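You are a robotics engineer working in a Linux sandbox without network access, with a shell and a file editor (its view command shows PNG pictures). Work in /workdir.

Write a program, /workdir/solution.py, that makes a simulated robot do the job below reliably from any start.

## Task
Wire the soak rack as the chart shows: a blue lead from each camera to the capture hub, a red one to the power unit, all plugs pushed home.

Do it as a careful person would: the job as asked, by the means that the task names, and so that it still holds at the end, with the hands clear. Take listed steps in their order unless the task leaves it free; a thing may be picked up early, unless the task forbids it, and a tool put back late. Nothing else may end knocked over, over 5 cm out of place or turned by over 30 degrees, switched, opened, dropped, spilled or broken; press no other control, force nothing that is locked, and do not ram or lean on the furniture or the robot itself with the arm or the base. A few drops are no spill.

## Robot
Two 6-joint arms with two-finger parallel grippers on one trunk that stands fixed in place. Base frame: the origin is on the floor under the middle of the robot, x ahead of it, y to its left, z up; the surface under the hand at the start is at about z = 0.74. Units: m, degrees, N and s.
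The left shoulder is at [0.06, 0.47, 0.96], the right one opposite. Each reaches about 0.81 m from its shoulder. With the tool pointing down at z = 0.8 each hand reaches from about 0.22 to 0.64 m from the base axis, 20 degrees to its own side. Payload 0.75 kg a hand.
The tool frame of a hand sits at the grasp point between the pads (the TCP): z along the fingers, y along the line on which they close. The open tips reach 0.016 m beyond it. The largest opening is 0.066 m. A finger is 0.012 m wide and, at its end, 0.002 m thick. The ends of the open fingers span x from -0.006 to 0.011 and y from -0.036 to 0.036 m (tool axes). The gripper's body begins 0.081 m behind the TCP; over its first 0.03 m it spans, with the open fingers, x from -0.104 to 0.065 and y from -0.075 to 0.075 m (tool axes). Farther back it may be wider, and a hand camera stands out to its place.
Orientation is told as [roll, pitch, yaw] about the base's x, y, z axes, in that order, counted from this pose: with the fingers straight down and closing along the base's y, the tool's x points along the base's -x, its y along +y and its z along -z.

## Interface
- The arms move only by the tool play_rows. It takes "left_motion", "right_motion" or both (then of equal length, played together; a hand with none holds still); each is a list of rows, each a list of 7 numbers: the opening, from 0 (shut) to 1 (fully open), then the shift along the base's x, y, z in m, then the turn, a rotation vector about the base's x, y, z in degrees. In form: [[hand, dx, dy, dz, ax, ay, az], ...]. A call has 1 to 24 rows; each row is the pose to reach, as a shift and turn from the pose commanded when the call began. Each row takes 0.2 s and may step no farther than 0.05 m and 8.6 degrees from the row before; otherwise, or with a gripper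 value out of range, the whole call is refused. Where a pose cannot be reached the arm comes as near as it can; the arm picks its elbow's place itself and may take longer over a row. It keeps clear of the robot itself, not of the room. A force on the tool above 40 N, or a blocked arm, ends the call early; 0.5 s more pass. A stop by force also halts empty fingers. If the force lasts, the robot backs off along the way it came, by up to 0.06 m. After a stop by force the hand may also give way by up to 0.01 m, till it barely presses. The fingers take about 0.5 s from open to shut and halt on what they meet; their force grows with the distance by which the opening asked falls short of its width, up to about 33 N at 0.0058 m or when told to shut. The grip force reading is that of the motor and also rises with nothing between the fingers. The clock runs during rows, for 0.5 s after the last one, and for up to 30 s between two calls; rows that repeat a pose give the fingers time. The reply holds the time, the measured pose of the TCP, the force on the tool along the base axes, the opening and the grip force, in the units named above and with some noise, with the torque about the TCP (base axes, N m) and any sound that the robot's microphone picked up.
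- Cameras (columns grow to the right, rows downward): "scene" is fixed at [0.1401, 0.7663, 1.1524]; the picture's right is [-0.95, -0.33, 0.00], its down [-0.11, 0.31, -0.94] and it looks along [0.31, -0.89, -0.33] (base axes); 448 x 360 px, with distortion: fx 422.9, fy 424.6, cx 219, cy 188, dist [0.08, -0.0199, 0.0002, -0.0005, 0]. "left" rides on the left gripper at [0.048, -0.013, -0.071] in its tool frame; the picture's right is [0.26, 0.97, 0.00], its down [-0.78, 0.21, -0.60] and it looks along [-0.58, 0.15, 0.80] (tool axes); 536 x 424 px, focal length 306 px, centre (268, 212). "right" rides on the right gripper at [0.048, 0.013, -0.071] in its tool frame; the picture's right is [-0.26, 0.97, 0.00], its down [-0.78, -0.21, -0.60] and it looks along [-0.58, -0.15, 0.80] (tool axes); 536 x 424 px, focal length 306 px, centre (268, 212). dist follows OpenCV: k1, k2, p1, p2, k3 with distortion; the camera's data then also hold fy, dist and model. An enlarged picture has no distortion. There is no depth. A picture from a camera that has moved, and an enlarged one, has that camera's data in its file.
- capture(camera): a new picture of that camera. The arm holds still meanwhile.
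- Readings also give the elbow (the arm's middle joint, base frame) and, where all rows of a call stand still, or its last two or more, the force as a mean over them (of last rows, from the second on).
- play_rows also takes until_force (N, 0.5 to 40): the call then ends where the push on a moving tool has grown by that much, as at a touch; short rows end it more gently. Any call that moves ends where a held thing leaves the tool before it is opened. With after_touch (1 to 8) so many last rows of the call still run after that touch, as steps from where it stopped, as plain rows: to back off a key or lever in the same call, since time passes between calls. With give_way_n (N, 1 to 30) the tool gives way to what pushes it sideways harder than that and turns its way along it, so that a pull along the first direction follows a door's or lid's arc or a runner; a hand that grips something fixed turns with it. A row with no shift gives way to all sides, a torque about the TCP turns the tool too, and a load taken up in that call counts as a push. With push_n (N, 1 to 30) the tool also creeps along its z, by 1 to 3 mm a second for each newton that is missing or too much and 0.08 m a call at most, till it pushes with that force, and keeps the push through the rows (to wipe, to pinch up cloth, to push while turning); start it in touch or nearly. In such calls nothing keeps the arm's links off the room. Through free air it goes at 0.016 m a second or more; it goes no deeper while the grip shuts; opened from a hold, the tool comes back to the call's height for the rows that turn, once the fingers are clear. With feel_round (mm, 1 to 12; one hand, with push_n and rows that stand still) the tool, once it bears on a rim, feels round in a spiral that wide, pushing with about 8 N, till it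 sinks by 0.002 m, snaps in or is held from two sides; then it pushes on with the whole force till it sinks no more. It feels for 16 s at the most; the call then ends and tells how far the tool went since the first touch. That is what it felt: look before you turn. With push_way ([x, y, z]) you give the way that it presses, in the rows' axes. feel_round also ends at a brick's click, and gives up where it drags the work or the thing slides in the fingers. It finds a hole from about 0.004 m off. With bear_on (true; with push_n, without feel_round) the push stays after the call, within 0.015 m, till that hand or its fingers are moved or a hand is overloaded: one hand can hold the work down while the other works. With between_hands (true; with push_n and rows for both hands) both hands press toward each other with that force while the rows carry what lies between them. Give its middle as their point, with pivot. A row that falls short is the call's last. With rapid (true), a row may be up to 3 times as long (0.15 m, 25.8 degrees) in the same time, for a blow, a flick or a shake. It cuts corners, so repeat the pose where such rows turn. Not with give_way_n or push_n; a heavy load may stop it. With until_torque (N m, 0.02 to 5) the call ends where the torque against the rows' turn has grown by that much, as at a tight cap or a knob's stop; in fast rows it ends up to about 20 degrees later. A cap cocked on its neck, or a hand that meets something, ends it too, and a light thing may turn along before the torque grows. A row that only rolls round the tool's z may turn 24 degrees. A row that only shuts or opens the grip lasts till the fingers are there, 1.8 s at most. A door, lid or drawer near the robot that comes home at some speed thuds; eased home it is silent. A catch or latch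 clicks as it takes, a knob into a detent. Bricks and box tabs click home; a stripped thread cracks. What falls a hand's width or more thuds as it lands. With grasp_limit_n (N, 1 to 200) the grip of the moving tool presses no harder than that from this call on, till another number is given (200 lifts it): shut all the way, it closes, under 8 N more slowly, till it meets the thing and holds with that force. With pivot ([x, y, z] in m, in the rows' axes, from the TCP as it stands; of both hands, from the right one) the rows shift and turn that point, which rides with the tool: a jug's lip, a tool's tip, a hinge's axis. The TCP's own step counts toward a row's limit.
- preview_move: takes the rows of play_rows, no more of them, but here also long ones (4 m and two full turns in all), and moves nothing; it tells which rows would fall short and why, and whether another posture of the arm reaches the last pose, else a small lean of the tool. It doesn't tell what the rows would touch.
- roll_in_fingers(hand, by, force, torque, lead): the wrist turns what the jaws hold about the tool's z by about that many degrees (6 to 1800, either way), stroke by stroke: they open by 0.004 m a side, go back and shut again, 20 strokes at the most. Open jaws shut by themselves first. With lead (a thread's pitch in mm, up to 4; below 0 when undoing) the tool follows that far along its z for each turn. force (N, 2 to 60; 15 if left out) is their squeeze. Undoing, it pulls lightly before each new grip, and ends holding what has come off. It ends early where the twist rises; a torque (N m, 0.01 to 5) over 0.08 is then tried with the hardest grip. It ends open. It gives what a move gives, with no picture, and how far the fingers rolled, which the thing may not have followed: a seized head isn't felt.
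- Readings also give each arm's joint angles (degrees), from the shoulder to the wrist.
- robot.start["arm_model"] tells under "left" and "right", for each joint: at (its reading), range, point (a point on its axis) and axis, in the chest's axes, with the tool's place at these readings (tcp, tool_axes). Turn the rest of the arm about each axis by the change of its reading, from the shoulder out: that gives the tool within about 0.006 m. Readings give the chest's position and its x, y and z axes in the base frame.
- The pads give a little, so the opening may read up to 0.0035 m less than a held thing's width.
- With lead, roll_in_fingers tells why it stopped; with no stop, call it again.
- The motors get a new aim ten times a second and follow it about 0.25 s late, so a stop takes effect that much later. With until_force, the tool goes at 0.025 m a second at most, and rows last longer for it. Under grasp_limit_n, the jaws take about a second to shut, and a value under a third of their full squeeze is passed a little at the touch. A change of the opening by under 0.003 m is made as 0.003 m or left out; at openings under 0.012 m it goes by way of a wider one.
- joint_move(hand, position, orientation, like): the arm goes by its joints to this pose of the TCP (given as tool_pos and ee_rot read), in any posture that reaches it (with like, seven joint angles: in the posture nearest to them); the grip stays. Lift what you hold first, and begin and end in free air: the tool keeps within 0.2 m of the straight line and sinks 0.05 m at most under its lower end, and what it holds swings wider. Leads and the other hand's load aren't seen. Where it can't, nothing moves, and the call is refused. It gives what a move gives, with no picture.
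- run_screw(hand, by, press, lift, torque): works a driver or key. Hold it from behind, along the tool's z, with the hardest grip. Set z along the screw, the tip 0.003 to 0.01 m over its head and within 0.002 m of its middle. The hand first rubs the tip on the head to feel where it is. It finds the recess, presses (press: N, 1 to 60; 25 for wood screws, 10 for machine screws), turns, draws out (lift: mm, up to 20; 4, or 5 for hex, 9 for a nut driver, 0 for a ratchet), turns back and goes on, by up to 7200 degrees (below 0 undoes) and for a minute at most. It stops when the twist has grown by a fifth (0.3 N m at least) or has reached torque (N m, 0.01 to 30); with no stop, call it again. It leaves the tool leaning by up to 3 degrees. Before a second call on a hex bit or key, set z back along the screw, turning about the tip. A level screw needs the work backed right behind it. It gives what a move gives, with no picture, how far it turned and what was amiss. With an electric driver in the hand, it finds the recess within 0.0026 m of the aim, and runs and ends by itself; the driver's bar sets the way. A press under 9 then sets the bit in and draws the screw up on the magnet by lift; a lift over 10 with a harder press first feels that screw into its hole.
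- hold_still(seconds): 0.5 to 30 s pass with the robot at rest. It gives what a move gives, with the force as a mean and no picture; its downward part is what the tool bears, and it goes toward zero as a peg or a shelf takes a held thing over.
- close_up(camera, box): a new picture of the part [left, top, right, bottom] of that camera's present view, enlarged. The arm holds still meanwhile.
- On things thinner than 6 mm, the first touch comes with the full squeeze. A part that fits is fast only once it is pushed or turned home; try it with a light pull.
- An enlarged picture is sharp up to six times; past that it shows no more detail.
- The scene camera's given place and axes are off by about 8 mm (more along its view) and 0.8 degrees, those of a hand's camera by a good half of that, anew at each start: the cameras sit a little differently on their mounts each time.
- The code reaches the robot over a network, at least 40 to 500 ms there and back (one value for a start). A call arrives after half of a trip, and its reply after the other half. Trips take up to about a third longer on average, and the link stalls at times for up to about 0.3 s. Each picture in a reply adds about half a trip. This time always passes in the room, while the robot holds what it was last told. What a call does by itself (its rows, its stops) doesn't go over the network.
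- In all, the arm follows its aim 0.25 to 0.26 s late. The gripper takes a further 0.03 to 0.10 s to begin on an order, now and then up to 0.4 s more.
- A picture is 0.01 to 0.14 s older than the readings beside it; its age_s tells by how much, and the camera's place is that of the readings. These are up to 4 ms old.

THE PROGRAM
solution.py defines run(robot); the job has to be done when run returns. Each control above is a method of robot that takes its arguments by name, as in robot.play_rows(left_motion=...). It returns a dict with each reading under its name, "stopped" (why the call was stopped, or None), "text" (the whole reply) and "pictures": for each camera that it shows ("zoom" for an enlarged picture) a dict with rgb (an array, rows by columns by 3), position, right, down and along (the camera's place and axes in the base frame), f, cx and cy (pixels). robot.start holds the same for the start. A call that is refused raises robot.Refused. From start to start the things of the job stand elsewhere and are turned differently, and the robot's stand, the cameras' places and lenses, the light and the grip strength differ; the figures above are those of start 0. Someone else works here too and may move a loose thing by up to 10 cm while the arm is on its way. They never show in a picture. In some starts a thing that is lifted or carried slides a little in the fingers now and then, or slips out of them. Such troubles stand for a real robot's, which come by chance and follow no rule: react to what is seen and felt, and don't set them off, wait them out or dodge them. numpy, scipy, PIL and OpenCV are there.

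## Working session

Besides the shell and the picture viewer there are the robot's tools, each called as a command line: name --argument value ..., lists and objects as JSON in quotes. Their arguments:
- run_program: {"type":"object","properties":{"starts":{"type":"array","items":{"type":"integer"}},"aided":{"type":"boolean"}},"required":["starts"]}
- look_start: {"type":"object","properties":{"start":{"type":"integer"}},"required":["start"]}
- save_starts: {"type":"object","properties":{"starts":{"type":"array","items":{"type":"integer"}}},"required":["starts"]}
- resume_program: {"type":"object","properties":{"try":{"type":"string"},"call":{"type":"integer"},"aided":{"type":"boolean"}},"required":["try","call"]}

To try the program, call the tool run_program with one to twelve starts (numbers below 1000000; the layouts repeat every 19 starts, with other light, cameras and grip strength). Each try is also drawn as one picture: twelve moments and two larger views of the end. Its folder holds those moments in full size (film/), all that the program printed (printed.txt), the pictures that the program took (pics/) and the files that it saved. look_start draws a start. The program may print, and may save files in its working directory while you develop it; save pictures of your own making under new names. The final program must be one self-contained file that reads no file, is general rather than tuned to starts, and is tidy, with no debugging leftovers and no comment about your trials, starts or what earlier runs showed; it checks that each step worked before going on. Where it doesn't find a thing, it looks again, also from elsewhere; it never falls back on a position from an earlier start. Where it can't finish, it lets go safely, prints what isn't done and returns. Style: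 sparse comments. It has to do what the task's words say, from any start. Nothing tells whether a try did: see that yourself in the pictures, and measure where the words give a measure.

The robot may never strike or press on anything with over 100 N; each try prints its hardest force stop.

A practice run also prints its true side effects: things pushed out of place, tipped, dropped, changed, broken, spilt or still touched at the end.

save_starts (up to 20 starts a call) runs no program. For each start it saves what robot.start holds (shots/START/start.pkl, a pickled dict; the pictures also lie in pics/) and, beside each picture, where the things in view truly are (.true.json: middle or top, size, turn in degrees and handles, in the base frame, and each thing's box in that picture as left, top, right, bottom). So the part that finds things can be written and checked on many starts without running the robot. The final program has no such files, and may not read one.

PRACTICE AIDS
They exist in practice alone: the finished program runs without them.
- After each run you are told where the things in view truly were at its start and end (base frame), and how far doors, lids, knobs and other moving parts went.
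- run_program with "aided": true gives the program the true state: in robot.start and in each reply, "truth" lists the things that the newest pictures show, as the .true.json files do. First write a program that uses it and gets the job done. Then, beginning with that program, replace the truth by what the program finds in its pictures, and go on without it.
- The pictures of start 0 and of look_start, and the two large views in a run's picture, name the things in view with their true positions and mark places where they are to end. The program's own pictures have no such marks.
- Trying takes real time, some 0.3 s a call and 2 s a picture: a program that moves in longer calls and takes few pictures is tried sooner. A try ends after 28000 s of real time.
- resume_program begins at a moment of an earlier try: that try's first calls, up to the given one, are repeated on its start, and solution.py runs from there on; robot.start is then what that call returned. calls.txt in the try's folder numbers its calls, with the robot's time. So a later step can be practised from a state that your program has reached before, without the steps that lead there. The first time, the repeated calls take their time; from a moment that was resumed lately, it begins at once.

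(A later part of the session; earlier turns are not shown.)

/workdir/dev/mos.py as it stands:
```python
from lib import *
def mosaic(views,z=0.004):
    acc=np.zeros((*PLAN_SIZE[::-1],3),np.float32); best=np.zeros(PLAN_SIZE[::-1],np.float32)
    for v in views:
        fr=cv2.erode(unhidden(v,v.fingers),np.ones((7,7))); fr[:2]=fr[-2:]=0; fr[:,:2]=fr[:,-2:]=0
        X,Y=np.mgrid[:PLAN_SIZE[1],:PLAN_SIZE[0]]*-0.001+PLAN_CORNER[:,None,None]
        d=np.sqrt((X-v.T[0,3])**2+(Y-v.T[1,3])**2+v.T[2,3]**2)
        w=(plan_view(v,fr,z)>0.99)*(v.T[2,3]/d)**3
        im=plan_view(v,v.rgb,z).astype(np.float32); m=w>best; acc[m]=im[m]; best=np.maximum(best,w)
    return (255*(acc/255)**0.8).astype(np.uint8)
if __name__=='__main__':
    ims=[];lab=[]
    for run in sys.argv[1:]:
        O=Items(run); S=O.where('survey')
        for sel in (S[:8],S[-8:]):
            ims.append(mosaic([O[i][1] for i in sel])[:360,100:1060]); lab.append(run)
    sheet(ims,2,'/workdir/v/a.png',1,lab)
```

```bash
cd /workdir; cat src/p7_job.py
```

```text
# The job

SEARCH_PLACES = ((0.38, 0.15, 0.93), (0.43, 0.20, 0.89), (0.40, 0.12, 0.89), (0.43, 0.28, 0.90),
                 (0.32, 0.22, 0.93), (0.42, 0.08, 0.93), (0.30, 0.10, 0.93))
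CALIBRATION_POSES = (((-0.13, 0.12, 0.13), -15, -35, 0), ((-0.10, 0.15, 0.10), -20, 0, 20),
                     ((-0.11, 0.20, 0.12), -10, -10, -25), ((-0.10, 0.22, 0.10), -5, 35, 0))
SURVEY_PLACES = ((-0.09, 0.36), (-0.20, 0.42), (-0.22, 0.30), (-0.22, 0.17), (-0.22, 0.04), (-0.09, 0.13))
CARRY_Z, HIGH_Z = 0.065, 0.14
TAUT = 0.28
# Aims at a socket, in mm outward and up: a pushing hand drifts toward the robot's middle.
AIMS = ((0.7, 0.3), (0.7, 0.3), (1.8, 0.3), (0.7, 1.5), (-0.5, 0.3), (0.7, -0.9), (2.0, 1.5), (-1.6, 0.3))
# Steps of a push in N, each with the share of the joints' friction that is added to it.
PUSHES = ((3, 1), (6.5, 1), (10, 0.7), (14, 0.4), (17, 0.2), (20, 0), (23, 0))


class Job:
    def __init__(self, robot):
        self.arms = [Arm(robot, side) for side in ("left", "right")]
        self.busy = self.arms[0]
        self.plugs = []
        self.undone = ["the wiring"]
        self.carried = None
        self.views = []
        self.mirages = []  # places where cables only look like a plug

    def park(self, arm):
        arm.grip = 1.0
        place = apply(arm.model.base(), [0.32, 0.42 * arm.sign, 0.98])
        arm.go(shifted(arm.T, z=max(0, 0.11 - arm.T[2, 3])), tool(place))

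    def call_on(self, arm):
        if self.busy is not arm:
            self.park(self.busy)
        self.busy = arm

    def nearest(self, T):
        return min(self.arms, key=lambda arm: arm.model.stretch(tool(middle(T))))

    # Looking

    def calibrate(self, arm):
        self.call_on(arm)
        for x, y, z in SEARCH_PLACES:
            arm.go(tool([x, y * arm.sign, z]))
            picture = arm.robot.capture(camera=arm.side)["pictures"][arm.side]
            if arm.model.find_bench(picture, arm.q):
                break
        else:
            raise Failed("the rack was not found")
        arm.look()
        for place, pitch, yaw, roll in CALIBRATION_POSES:
            goal = tool(np.multiply(place, [1, arm.sign, 1]), pitch, yaw * arm.sign, roll * arm.sign)
            if arm.ease(goal) > 2:
                arm.go(goal)
                arm.look()
        if len(arm.model.sightings) < 3:
            raise Failed("the labels on the rack were not made out")

    def read_wiring(self):
        """The hub's and the power unit's port for each camera."""
        columns = {}
        for (pitch, y), arm in itertools.product(((-32, 0.10), (-40, 0.16)), self.arms[::-1]):
            for yaw in (15, 3, 27):
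                goal = tool([-0.13, y * arm.sign, 0.22], pitch, -yaw * arm.sign)
                if arm.ease(goal) > 2:
                    self.call_on(arm)
                    arm.go(goal)
                    for column, reading in read_chart(arm.look()).items():
                        columns[column] = max(reading, columns.get(column, reading))
                if len(columns) == 3 and min(columns.values())[0] > 0.86:
                    log('chart', columns)  #D
                    return {colour: dict(zip(columns["camera"][1], map(int, columns[colour][1])))
                            for colour in SIZES}
        raise Failed("the chart could not be read")

    def overlook(self, arm, point, distance, yaw=0):
        """A picture of a point from as steeply above as the arm can manage."""
        for turn, pitch in itertools.product((np.clip(yaw, -40, 40), -25 * arm.sign), range(6, -45, -6)):
            goal = tool(point, pitch, turn) @ pose(None, [0, 0, -distance])
            if arm.ease(goal) > 5:
                with self.trying("way to a view"):
                    self.call_on(arm)
                    arm.grip = 1.0
                    arm.go(shifted(arm.T, z=max(0, min(0.09, goal[2, 3]) - arm.T[2, 3])), goal)
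                    self.views = self.views[-30:] + [arm.look()]
                    return self.views[-1]
                break
        return None

    def survey(self, aside=0.0):
        views = []
        for arm in sorted(self.arms, key=lambda arm: arm is not self.busy):
            for x, y in SURVEY_PLACES:
                views.append(self.overlook(arm, [x + aside / 2, (y + aside) * arm.sign, 0], 0.19))
                if views[-1]: keep('survey', views[-1])  #D
        return [view for view in views if view]

    def finds(self, views, colour):
        hulls = [plug.hull() for plug in self.plugs if plug.in_socket]
        return distinct([(T, share) for view in views for T, share in find_plugs(view, colour, hulls)
                         if share > 0.88 or all(norm(middle(T) - place) > 0.015 for place in self.mirages)])

    def find_leads(self):
        views = []
        for aside in (0.0, 0.04, -0.04, 0.02, -0.02):
            views += self.survey(aside)
            found = {colour: self.finds(views, colour) for colour in SIZES}
            log('found', {c: np.array([f[1] for f in found[c]]) for c in found})  #D
            if any(len(finds) > 8 and finds[8][1] > 0.85 for finds in found.values()):
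                views = []  # a plug has been moved between two pictures
            elif all(len(finds) >= 8 and finds[7][1] > 0.7 for finds in found.values()):
                break
        if min(map(len, found.values())) < 8:
            raise Failed("not all the plugs were found")
        return {colour: pair_up([Plug(colour, T) for T, _ in finds[:8]])
                for colour, finds in found.items()}

    def track(self, views, reach=0.02):
        """Follows the loose plugs as far as reach in the views; returns the poses found for them."""
        found = {}
        for colour in SIZES:
            loose = [plug for plug in self.plugs if plug.colour == colour and not plug.in_socket]
            finds = self.finds(views, colour)
            if not loose or not finds:
                continue
            ways = np.array([[norm(middle(T) - middle(plug.T)) for T, _ in finds] for plug in loose])
            allowed = ways < np.where(ways.min(0) < 0.008, 0.008, reach)
            costs = np.sqrt(ways + 0.002) + [0.6 * (1 - share) for _, share in finds]
            if len({frozenset((loose[i], loose[i].mate)) for i, j in zip(*linear_sum_assignment(np.where(allowed, costs, 0.9))) if allowed[i, j] and ways[i, j] > 0.02}) > 1: log('  AMBIG', colour, 'pic', len(OUT))  #D
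            for i, j in zip(*linear_sum_assignment(np.where(allowed, costs, 0.9))):
                if allowed[i, j]:
                    found[loose[i]], share = finds[j]
                    if ways[i, j] > 0.015: log('  moved', loose[i].name, fmt(loose[i].T), fmt(finds[j][0]), round(finds[j][1], 2))  #D
                    if share > 0.85 or ways[i, j] > 0.015:
                        loose[i].T = found[loose[i]]
        return found

    def look_closely(self, arm, plug):
        """Finds a loose plug near where it was; returns a close view of it, if it is there."""
        lookers = sorted(self.arms, key=lambda other: other is not arm)
        yaw = np.clip(heading(plug.T), -40, 40) * (1, -1, 0)[plug.misses % 3]
        if not any(self.overlook(looker, middle(plug.T), 0.10, yaw) for looker in lookers):
            return None
        keep('over', self.views[-1])  #D
        seen = self.track(self.views[-1:]).get(plug)
        close = self.busy.zoom(middle(plug.T), 2.5)
        guesses = [plug.T] if seen is None or seen is plug.T else [seen, plug.T]
        T, share = max((refit(close, plug.colour, T) for T in (*guesses, turned_round(guesses[0]))),
                       key=lambda fit: fit[1])
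        others = [other for other in self.plugs if other is not plug]
        leaning, fit = seek_leaning(close, plug.colour, others) if share < 0.7 else (T, share)
        if share < 0.7: log('  leaning', fmt(leaning), round(fit, 2), round(share, 2))  #D
        if fit > 0.75 and norm(middle(leaning) - middle(plug.T)) < 0.03:
            T, share = leaning, fit
        keep('close', close, colour=plug.colour, T=T); log('  close', fmt(T), round(share, 2), seen is not None)  #D
        taken = any(norm(middle(other.T) - middle(T)) < min(0.009, norm(middle(plug.T) - middle(T)))
                    for other in others)
        if share > (0.7 if seen is None and not plug.in_socket else 0.55) and not taken:
            plug.T, plug.misses = T, 0
            return close
        plug.misses += 1
        if share < 0.45 and fit < 0.55:
            self.mirages.append(middle(plug.T))
        if plug.in_socket:
            plug.T = lying(plug.colour, -0.035, plug.T[1, 3], 0)
        return None

    def inspect(self, arm, plug):
        """Finds a loose plug afresh, wherever it has got to; returns a close view of it."""
        close = self.look_closely(arm, plug)
        for aside in (0.0, 0.04):
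            views = [] if close else self.survey(aside)
            for _ in range(4):
                if not close and plug in self.track(views, 0.4):
                    close = self.look_closely(arm, plug)
        if not close:
            self.mirages = []
            raise Failed("it was not found")
        return close

    def is_home(self, arm, plug):
        """Looks whether a plug sits straight and right home in its socket."""
        view = arm.zoom(middle(plug.socket), 2.5)
        guesses = [plug.socket @ pose(euler(0, 0, yaw), [-out, 0, 0]) for out, yaw in
                   ((0, 0), (0.001, 6), (0.001, -6), (0.002, 12), (0.002, -12), (0.004, 0), (0.008, 0))]
        T, share = best_fit(view, plug.colour, guesses, [0.004, 0.001, 0.0003, 0.03, 0.01, 0.05], view.fingers)
        keep('home', view, colour=plug.colour, T=T); log('  home', fmt(inverse(plug.socket) @ T), round(share, 2))  #D
        if share > 0.45:
            plug.T = T
        gap, askew = (0.001, 4) if plug.presses else (0.0003, 2.5)
        return share > 0.45 and T[0, 3] > -gap and abs(heading(T)) < askew

    # Handling

    def check_grip(self, arm, plug, by_neck=False):
        width = SIZES[plug.colour][0]
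        least, most = (0.001, 0.0087) if by_neck else (width - 0.0028, width + 0.0002)
        if not least <= arm.reading("opening") <= most:
            raise Failed(f"the fingers closed to {1000 * arm.reading('opening'):.0f} mm")

    def grasp(self, plug, hold, along, opening, room):
        """Closes the fingers on a plug; returns the tool's pose there and the plug's pose in it."""
        arm = hold.arm
        log('  grip', round(along * 1e3), round(opening * 1e3), round(room * 1e3, 1))  #D
        self.call_on(arm)
        grasp = hold.pose(plug.T, along)
        arm.grip = opening / FULL_OPENING
        arm.go(shifted(grasp, z=0.08), shifted(grasp, z=0.028))
        arm.look()
        view = arm.zoom(middle(plug.T))
        T, share = refit(view, plug.colour, plug.T)
        keep('hover', view, colour=plug.colour, T=T); log('  hover', fmt(inverse(plug.T) @ T), round(share, 2))  #D
        if share < 0.5 and (in_sight(view, plug) or not hold.by_neck):
            raise Failed("it is no longer where it was")
        T = plug.T = plug.T if share < 0.5 else T
        if abs(plug.roll) > ON_EDGE + 10 and not hold.by_neck:
            raise Failed("it stands on its edge")
        grasp = hold.pose(T, along)
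        if room < 0 and not hold.by_neck:  # a fingertip has to stay above a cable
            grasp = shifted(grasp, z=np.clip(0.006 - apply(grasp, FINGERTIP)[2], 0, 0.0025))
        arm.go(shifted(grasp, z=0.014), pace=0.008)
        arm.settle(shifted(grasp, z=0.014), 0.0015, 2)
        arm.go(grasp, pace=0.005)
        arm.settle(grasp, 0.001, 2)
        log('  at', mm(twist(grasp, arm.T)), hold.roll(T))  #D
        if arm.T[2, 3] > grasp[2, 3] + 0.0035:
            raise Failed("the fingers came down on something")
        held = hold.held(plug)
        held[:3, 3] = (inverse(arm.T) @ T)[:3, 3] * [1, 0, 1]
        self.carried = plug, held
        arm.set_opening(0)
        arm.slacken()
        log('  closed', arm.reading('opening'))  #D
        self.check_grip(arm, plug, hold.by_neck)
        return grasp, held

    def pick(self, plug, hold, close):
        """Takes a plug and draws it back from under any cable; returns its pose in the hand."""
        arm = hold.arm
        along, opening, room = choose_grip(close, plug, hold.by_neck)
        plug.fumbles += 1
        grasp, held = self.grasp(plug, hold, along, opening, room)
        clear = shifted(grasp, z=0 if plug.in_socket else 0.007)
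        for draw in (0.03, 0.015, 0) if room < 0.008 or plug.T[0, 3] > -0.05 else (0,):
            back = moved(clear, -draw * plug.T[:3, 0] * [1, 1, 0])
            path = [clear, back, shifted(back, z=0.021)]
            if min(map(arm.ease, path[1:])) > 0:
                break
        arm.go(*path, pace=0.012)
        if room < 0.003 and not hold.by_neck and any(other.seated for other in self.plugs):
            held = self.measure(arm, plug, held, 0.65)  # a finished cable may be caught with it
        plug.fumbles = 0
        if hold.by_neck: keep('neck', arm.look(), colour=plug.colour, T=arm.T @ held)  #D
        return held

    def carry(self, arm, plug, held, goal, height):
        """Crosses to a pose as high up as is asked and as the cable allows, to keep it off the others."""
        path = []
        for T in between(arm.T, goal, np.linspace(0, 1, 5)):
            rear = apply(T @ held, [-BODY, 0, 0])
            level = height
            if plug.mate.seated:
                chord = norm((rear - apply(plug.mate.socket, [-BODY, 0, 0]))[:2])
                level = min(height, max(CARRY_Z, SOCKET_Z + np.sqrt(max(0, TAUT ** 2 - chord ** 2))))
            rises = np.linspace(max(0, level - rear[2]), 0, 5)
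            path.append(shifted(T, z=next((z for z in rises if arm.ease(shifted(T, z=z)) > 0), 0)))
        arm.go(*path, goal, pace=0.02)

    def measure(self, arm, plug, held, enough=0.55):
        """Finds how a plug sits in the fingers."""
        self.check_grip(arm, plug)
        hand = arm.look().tool
        view = arm.zoom(middle(hand @ held))
        guesses = [varied(hand @ held, x, z, 0, pitch) for x, z, pitch in
                   itertools.product((0, -0.005, 0.005), (0, -0.003, 0.003), (0, 12, -12, 24, -24))]
        T, share = best_fit(view, plug.colour, guesses, [0.003, 0.001, 0.003, 0.02, 0.15, 0.015],
                            view.fingers[:1])
        keep('held', view, colour=plug.colour, T=T); log('  held', fmt(inverse(hand @ held) @ T), round(share, 2), 'labels', arm.view.labels, 'play', np.degrees(arm.model.play), 'tip in plug', apply(inverse(T) @ hand, FINGERTIP) * 1e3)  #D
        if share < enough:
            raise Failed("it could not be made out in the fingers")
        self.carried = plug, inverse(hand) @ T
        return self.carried[1]

    def line_up(self, arm, plug, held):
        """Brings a plug in front of its socket; returns its pose in the hand and the tool's seat."""
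        seat = best_seat(arm, plug, held)[1]
        for _ in range(4):
            arm.go(shifted(seat, x=-METAL - 0.022), pace=0.012)
            arm.lean([1, 0, 0])
            arm.go(shifted(seat, x=-METAL - 0.016), pace=0.004, steady=True)
            held = self.measure(arm, plug, held)
            ease, seat = best_seat(arm, plug, held)
            if ease < 1 or apply(seat, FINGERTIP)[0] > -0.007:
                raise Failed("it sits badly in the fingers")
            error = twist(seat, arm.T)
            log('  lined', mm(error), round(ease))  #D
            if norm(error[1:3]) < 0.004 and norm(error[3:]) < 0.06:
                break
        return held, seat

    def insert(self, arm, plug, held):
        above = shifted(best_seat(arm, plug, held)[1], z=CARRY_Z - SOCKET_Z)
        self.carry(arm, plug, held, shifted(above, x=-0.05), HIGH_Z if plug.mate.seated else 0.085)
        arm.go(shifted(above, x=-0.036), pace=0.02)
        for outward, up in AIMS:
            self.check_grip(arm, plug)
            held, seat = self.line_up(arm, plug, held)
            mouth = shifted(seat, -METAL, arm.sign * outward / 1000, up / 1000)
            for depth in (-0.011, -0.007, -0.004, -0.0015, 0.001, 0.003):
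                arm.go(shifted(mouth, x=depth), pace=0.003, steady=True)
                log('    step', (apply(arm.T @ held, [METAL, 0, 0]) - apply(mouth @ held, [METAL, 0, 0])) * 1e3, arm.reading('ft_force'))  #D
            if self.push_home(arm, held, mouth):
                return
        raise Failed("it did not go into its socket")

    def push_home(self, arm, held, mouth, pushes=PUSHES):
        def tip():
            return apply(arm.T @ held, [METAL, 0, 0]) - apply(mouth @ held, [METAL, 0, 0])

        def push(force, lean):
            """The harder the push, the less is spent on friction, which counts toward the force limit."""
            goal = moved(mouth, tip() + [0.0025, 0, 0])
            arm.way = way * lean
            arm.press(goal, force, apply(goal @ held, [METAL, 0, 0]))
            log('    push', force, tip() * 1e3, mm(twist(goal, arm.T))[3:], arm.reading('ft_force'), arm.snapped)  #D
            return norm(arm.reading("ft_force"))

        arm.snapped, way = False, arm.way
        with contextlib.suppress(Failed):  # at the robot's force limit the plug is home or on the rim
            for force, lean in pushes:
                felt = push(force, lean)
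                if arm.snapped or felt > 36 or force >= 10 and tip()[0] < 0.004 or tip()[0] > METAL + 0.004:
                    break
            if arm.snapped and felt < 26:  # the catch takes a little before the end
                push(10, 0.4)
        depth = tip()[0]
        arm.trim = np.zeros(6)
        arm.slacken()
        log('    slack', tip() * 1e3)  #D
        return depth > METAL - (0.003 if arm.snapped else 0.0005)

    def press_in(self, plug, hold, close):
        """Pushes a plug right home that a tug on its cable has left askew."""
        _, held = self.grasp(plug, hold, *choose_grip(close, plug, False))
        hold.arm.lean([1, 0, 0])
        caught = plug.T[0, 3] > -0.0015
        self.push_home(hold.arm, held, shifted(plug.socket @ inverse(held), x=-METAL),
                       PUSHES[:4] if caught else PUSHES)

    def let_go(self, arm, plug):
        arm.set_opening(max(arm.reading("opening"), SIZES[plug.colour][0]) + 0.008)
        self.carried = None
        start = arm.T
        arm.go(start @ pose(None, [0, 0, -0.025]), pace=0.008)
        arm.grip = 0.7
        arm.go(start @ pose(None, [0, 0, -0.06]), pace=0.015)

    def put_down(self, arm, plug, held, T, height=CARRY_Z):
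        goal = resting_pose(arm, plug, held, T)
        if goal is None:
            raise Failed("it cannot be laid there")
        self.carry(arm, plug, held, shifted(goal, z=0.015), height)
        arm.go(goal, pace=0.005)
        arm.settle(goal, 0.0015, 2)
        plug.T = T
        self.let_go(arm, plug)

    def advance(self, plug):
        """Plugs a plug in, or else lays it where it can be taken better."""
        hold = plan_direct(self.arms, plug, plug.T)
        close = self.inspect(hold.arm if hold else self.nearest(plug.T), plug)
        cramped = not plug.in_socket and needs_neck(close, plug)
        hold = not cramped and plan_direct(self.arms, plug, plug.T)
        log('  plan', hold and (hold.arm.side, hold.pitch))  #D
        if hold and (plug.in_socket or not hold.fouls(plug.T, self.plugs)):
            plug.presses += plug.in_socket
            if plug.in_socket and plug.presses % 2:
                self.press_in(plug, hold, close)
            else:
                self.insert(hold.arm, plug, self.pick(plug, hold, close))
            self.let_go(hold.arm, plug)
            plug.T = plug.socket
            hold.arm.look()
            plug.seated = self.is_home(hold.arm, plug)
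            if not plug.seated:
                raise Failed("it is not right home")
            return
        hold, T = plan_relay(self.arms, plug, self.plugs, clutter_map(self.views, plug), cramped)
        self.overlook(hold.arm, middle(T), 0.15)
        hold, T = plan_relay(self.arms, plug, self.plugs, clutter_map(self.views, plug), cramped)
        log('  relay', hold.arm.side, *hold[1:], fmt(T))  #D
        self.put_down(hold.arm, plug, self.pick(plug, hold, close), T, HIGH_Z if plug.mate.seated else CARRY_Z)

    def shift(self, plug, T):
        """Moves a loose plug to another pose on the table."""
        arms = sorted(self.arms, key=lambda arm: arm is not self.busy)
        hold = plan_shift(arms, plug, T)
        close = self.inspect(hold.arm if hold else self.nearest(plug.T), plug)
        if norm(middle(plug.T) - middle(T)) > 0.012 or abs(heading(plug.T)) > 20:
            hold = plan_shift(arms, plug, T, needs_neck(close, plug))
            if not hold:
                raise Failed("it lies out of reach")
            log('  hold', hold.arm.side, *hold[1:])  #D
            self.put_down(hold.arm, plug, self.pick(plug, hold, close), T, 0.035)

    def tidy(self, leads):
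        """Draws the loose leads back side by side, so that no finished cable will lie on a plug."""
        done = []
        while True:
            lead, moves = plan_tidying(leads, done)
            if not lead:
                self.track(self.survey(), 0.4)
                lead, moves = plan_tidying(leads, done)
            if not lead:
                return
            done.append(lead)
            for plug, T in moves:
                log('== tidy', plug.name, fmt(plug.T), fmt(T), 't', self.busy.reply['time'], 'pic', len(OUT))  #D
                with self.trying(plug.name):
                    self.shift(plug, T)
            view = self.overlook(self.busy, [ROW_X + 0.02, lane_of(lead), 0], 0.15)
            if view: keep('after', view)  #D
            self.track([view] if view else [])

    def lay_aside(self, arm, plug, held):
        """Lays a held plug on a free place."""
        x, _, z = middle(arm.T @ held)
        back = shifted(arm.T, x=min(0, -0.075 - x))
        arm.go(back, shifted(back, z=max(0, CARRY_Z - z)), pace=0.012)
        plug.T = arm.T @ held
        places = free_places(self.arms, plug, clutter_map(self.views + [arm.look()], plug))
        below = lying(plug.colour, *middle(plug.T)[:2], heading(plug.T))
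        for T in itertools.chain(itertools.islice(places, 40), [below]):
            if resting_pose(arm, plug, held, T) is not None:
                return self.put_down(arm, plug, held, T)
        arm.go(grounded(plug, held, arm.T), pace=0.008)
        plug.T = below
        self.let_go(arm, plug)

    def recover(self):
        """Lays down whatever is held and lifts the hand clear."""
        arm = self.busy
        for _ in range(3):
            try:
                if self.carried:
                    plug, held = self.carried
                    T = arm.T @ held
                    if T[2, 3] > 0.014 and arm.reading("opening") > 0.002:
                        self.lay_aside(arm, plug, held)
                    else:
                        plug.T = lying(plug.colour, *middle(T)[:2], heading(T))
                        self.let_go(arm, plug)
                arm.go(shifted(arm.T, x=-0.005, z=max(0, 0.09 - arm.T[2, 3])), pace=0.015)
                return
            except Exception as trouble:
                print("While letting go:", trouble)
        self.carried = None
        with contextlib.suppress(Failed, arm.robot.Refused):
            arm.set_opening(0.03)
        if arm.T[2, 3] > CARRY_Z:
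            arm.anchor(arm.rest)

    @contextlib.contextmanager
    def trying(self, task):
        """Whatever goes wrong within, the hand ends empty and clear, and the job goes on."""
        try:
            yield
        except Exception as trouble:
            print(f"Trouble with the {task}: {trouble}")
            log('  FAILED', repr(trouble), '' if isinstance(trouble, Failed) else traceback.format_exc())  #D
            self.recover()

    def wire(self):
        """Works through the plugs in their order; one that pops out comes first again."""
        tries = dict.fromkeys(self.plugs, 6)
        while plug := next((plug for plug in tries if tries[plug] and not plug.seated), None):
            tries[plug] -= 1
            log('==', plug.name, fmt(plug.T), 't', self.busy.reply['time'], 'pic', len(OUT))  #D
            with self.trying(plug.name):
                self.advance(plug)
            if any(arm.popped for arm in self.arms):
                self.review()

    def review(self):
        """Looks at every plug that has been pushed home."""
        for arm in self.arms:
            arm.popped = False
        for plug in sorted(self.plugs, key=lambda plug: plug.socket[1, 3] * self.busy.sign, reverse=True):
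            arm = self.nearest(plug.socket)
            if plug.seated and self.overlook(arm, middle(plug.socket), 0.08):
                plug.seated = self.is_home(arm, plug)

    def any_loose(self):
        views = self.survey()
        return any(share > 0.85 for colour in SIZES for _, share in self.finds(views, colour))

    def do(self):
        for arm in self.arms:
            self.park(arm)
        for arm in self.arms:
            self.calibrate(arm)
        wiring = self.read_wiring()
        leads = self.find_leads()
        both = leads["blue"] + leads["red"]
        self.plugs = [plug for lead in both for plug in lead]
        keep('mark', self.views[-1])  #D
        self.tidy(both)
        keep('mark', self.views[-1])  #D
        for colour in SIZES:
            assign(leads[colour], colour, wiring[colour])
        self.plugs = work_order(both, self.busy.model.base()[1, 3])
        for p in self.plugs: log(p.name, fmt(p.T), round(p.socket[1, 3], 3))  #D
        for _ in range(3):
            self.wire()
            self.review()
            self.undone = [plug.name for plug in self.plugs if not plug.seated]
            if not self.undone and self.any_loose():
                self.undone = ["a plug that still lies on the table"]
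            if not self.undone:
                break


def run(robot):
    job = Job(robot)
    with job.trying("job"):
        job.do()
    if job.undone: job.survey()  #D
    dump()  #D
    for arm in job.arms:
        with contextlib.suppress(Failed, robot.Refused):
            job.park(arm)
    print("Not done: " + ", ".join(job.undone) if job.undone else "All the plugs are home.")
```

View /workdir/v/a.png

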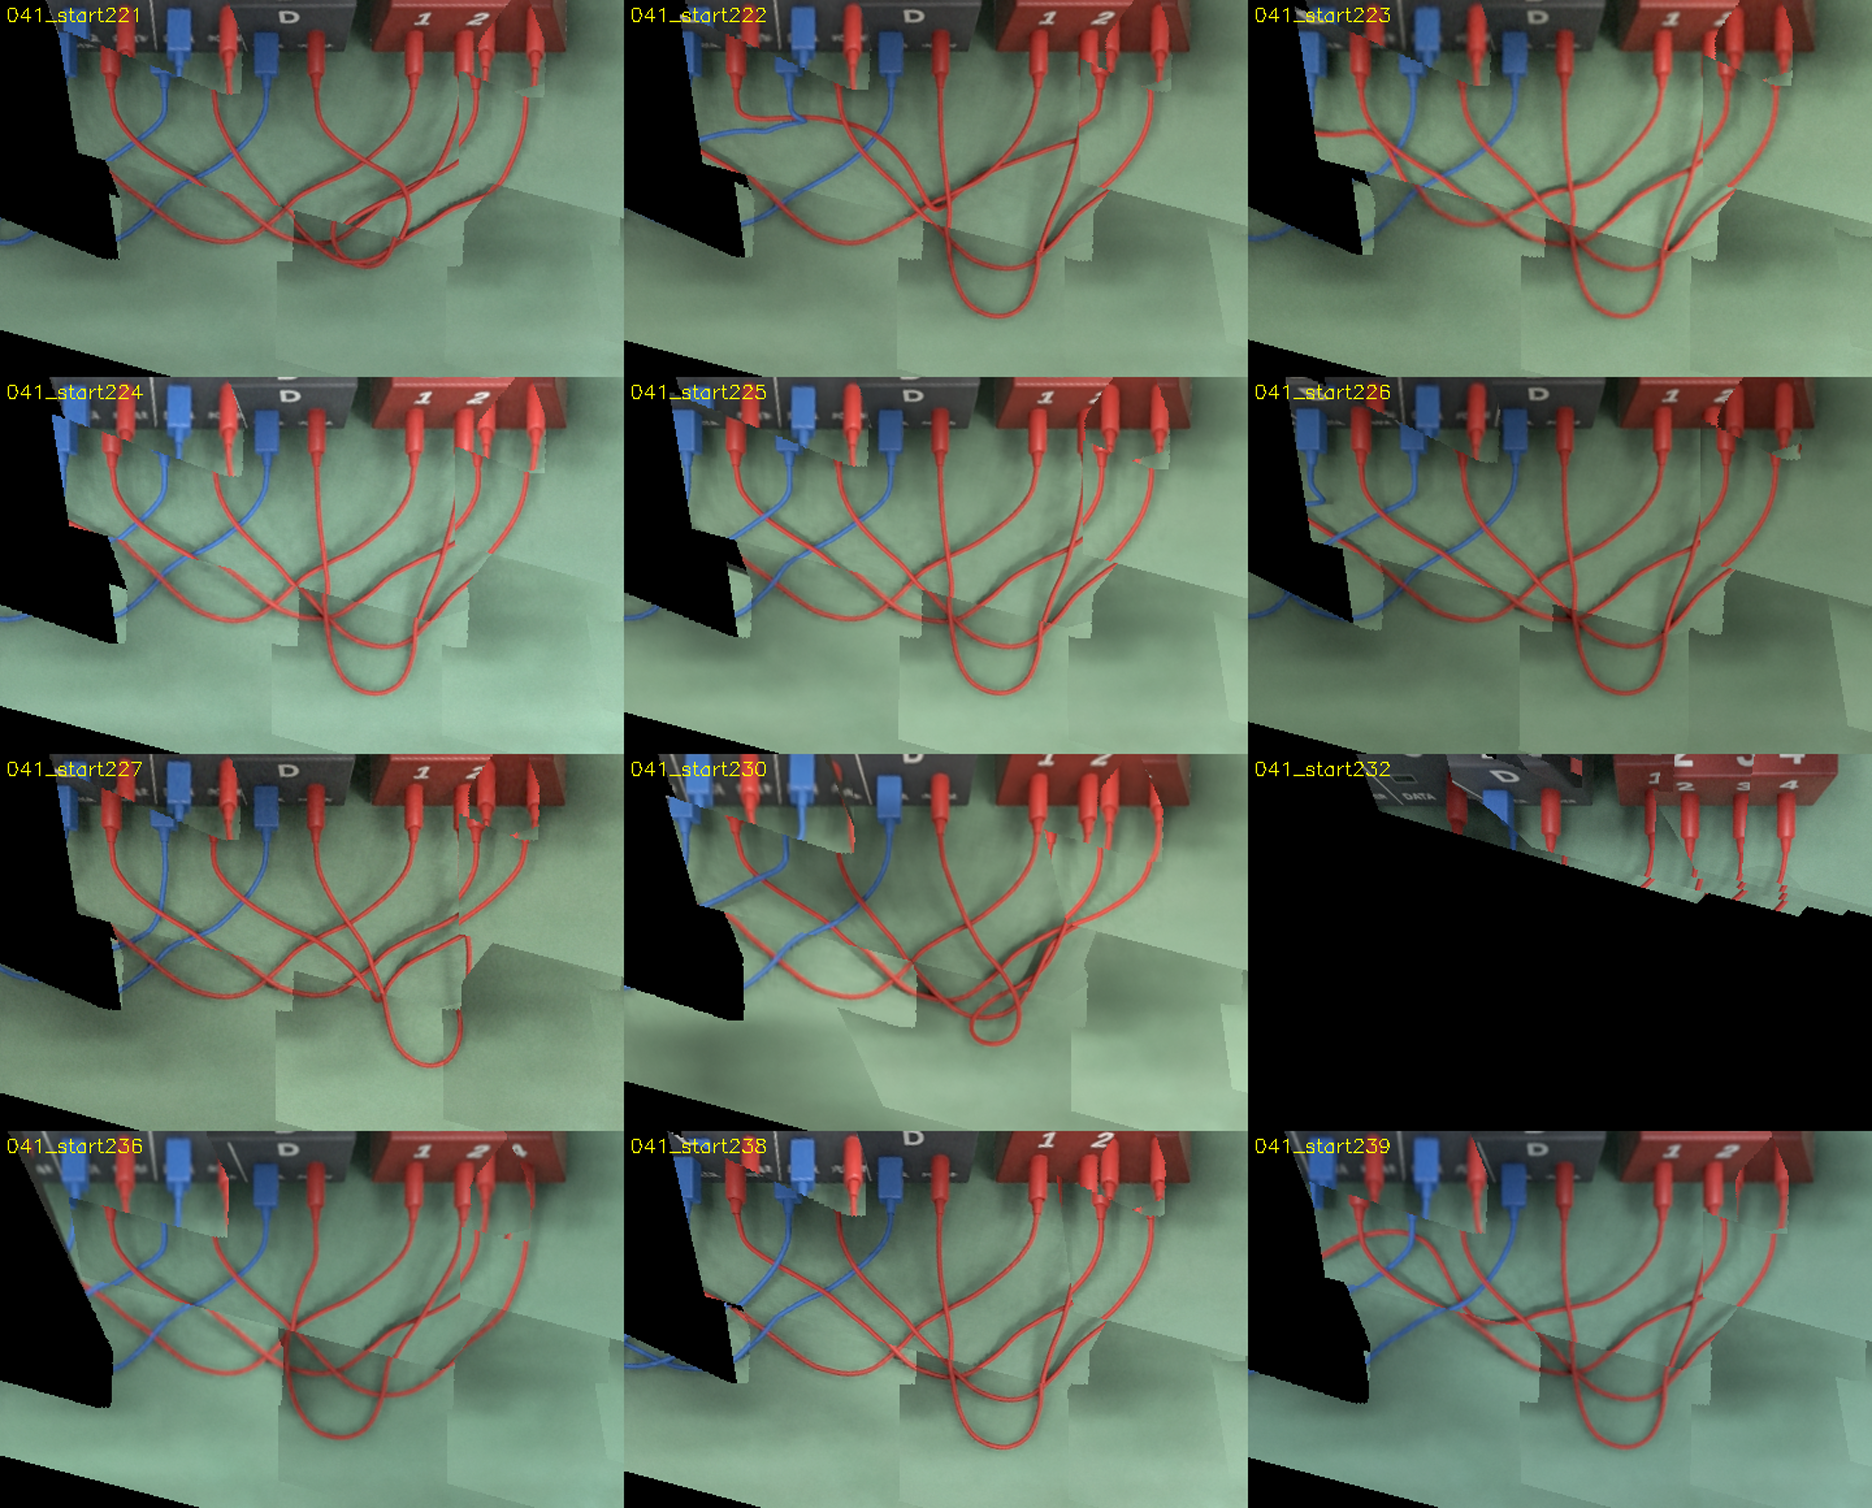

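```bash
cd /workdir; cat dev/endmos.py; cat dev/mkres.py; cat mk.sh clean.sh; cat dev/dbg.py
```

```text
"""End mosaics of clean-build runs: recalibrates offline from the saved pictures."""
from mos import *
import json,os,re
from multiprocessing import Pool
def picture(f):
    d=json.load(open(f[:-4]+'.json')); d['rgb']=cv2.imread(f)[...,::-1].copy(); return d
def one(run):
    n=run.split('start')[1]
    start=pickle.load(open(f'/workdir/shots/{n}/start.pkl','rb')); views=[]
    for side,sign in (('left',1),('right',-1)):
        F=sorted(glob.glob(f'/workdir/runs/{run}/pics/*_{side}.png'),key=lambda f:int(os.path.basename(f).split('_')[0]))[1:]
        m=Model(start,side); rest=np.radians(start[f'{side}_joint angles'])[JOINTS]
        def qq(p): return m.solve(camera_pose(p)@inverse(m.mount),m.solve(camera_pose(p)@inverse(m.mount),rest,m.read)[0],m.read)[0]
        k=next(k for k,f in enumerate(F) if m.find_bench(picture(f),qq(picture(f))))
        for f in F[k:k+12]+F[-12:]:
            p=picture(f); v=m.view(p,qq(p))
            if f in F[-6:]:
                v.tool=v.T@inverse(m.lens()); fi=FINGER+[0,0.033,0]
                v.fingers=[apply(v.tool,fi*[1,s,1]) for s in (1,-1)]; views.append((side,v))
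    a=mosaic([v for s,v in views if s=='right'])[110:400,460:940]
    b=mosaic([v for s,v in views if s=='left'])[110:400,220:700]
    return a,b
if __name__=='__main__':
    runs=sys.argv[1:]
    with Pool(4) as P: R=P.map(one,runs)
    sheet([r[0] for r in R],3,'/workdir/v/a.png',1.3,runs)
    sheet([r[1] for r in R],3,'/workdir/v/b.png',1.3,runs)
import sys,pickle
n=sys.argv[1]
st=pickle.load(open(f'/workdir/shots/{n}/start.pkl','rb'))
S={k:st[k] for k in ('arm_model','chest position')}
import json
open('/workdir/dev/res_head.py','w').write('START='+repr(json.loads(json.dumps(S,default=lambda a:a.tolist())))+'''
def setup(robot):
    robot.start.update(START)
    robot.start['pictures']={s:robot.capture(camera=s)['pictures'][s] for s in ('left','right')}
    job=Job(robot)
    for arm in job.arms: job.park(arm)
    for arm in job.arms: job.calibrate(arm)
    ports={'blue':dict(zip('ABCD',(3,1,2,4))),'red':dict(zip('ABCD',(1,3,4,2)))}
    for c in SIZES:
        for cam in 'ABCD':
            a,b=[Plug(c,None) for _ in 'ab']; a.mate,b.mate=b,a
            for p,y,n in ((a,bay_y(cam,c),'camera '+cam),(b,port_y(c,ports[c][cam]),'port %d'%ports[c][cam])):
                p.T=p.socket=pose(None,[0,y,SOCKET_Z]); p.seated=True; p.name=c+' '+n
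            job.plugs+=[a,b]
    return job
''')
#!/bin/sh
cd /workdir; cat src/p*.py "$@" > solution.py; python3 -c "import ast;ast.parse(open('solution.py').read())"
#!/bin/sh
cd /workdir; cat src/p*.py | grep -v '#D$' > solution.py; python3 -c "import ast;ast.parse(open('solution.py').read())"


import pickle, time, traceback
np.set_printoptions(precision=2,suppress=True,linewidth=220)
def ypr(T):
    R=T[:3,:3]; return np.degrees([np.arctan2(R[2,1],R[2,2]),-np.arcsin(R[2,0]),np.arctan2(R[1,0],R[0,0])])
def fmt(T): return np.r_[T[:3,3]*1e3,ypr(T)].round(1)
def mm(e): return np.asarray(e)*[1e3,1e3,1e3,57.3,57.3,57.3]
def pack(v): return dict(rgb=cv2.imencode('.png',v.rgb)[1].tobytes(),f=v.f,cx=v.centre[0]+.5,cy=v.centre[1]+.5,T=v.T,hidden=v.fingers,tool=v.tool,labels=getattr(v,'labels',-1))
OUT=[]
def keep(tag,v,**kw): OUT.append((tag,pack(v),kw)); return v
def dump(): pickle.dump(OUT,open('out.pkl','wb'))
LOGF=[]
def log(*a):
    if not LOGF: LOGF.append(open('log.txt','w'))
    print(*a,file=LOGF[0],flush=True)
```

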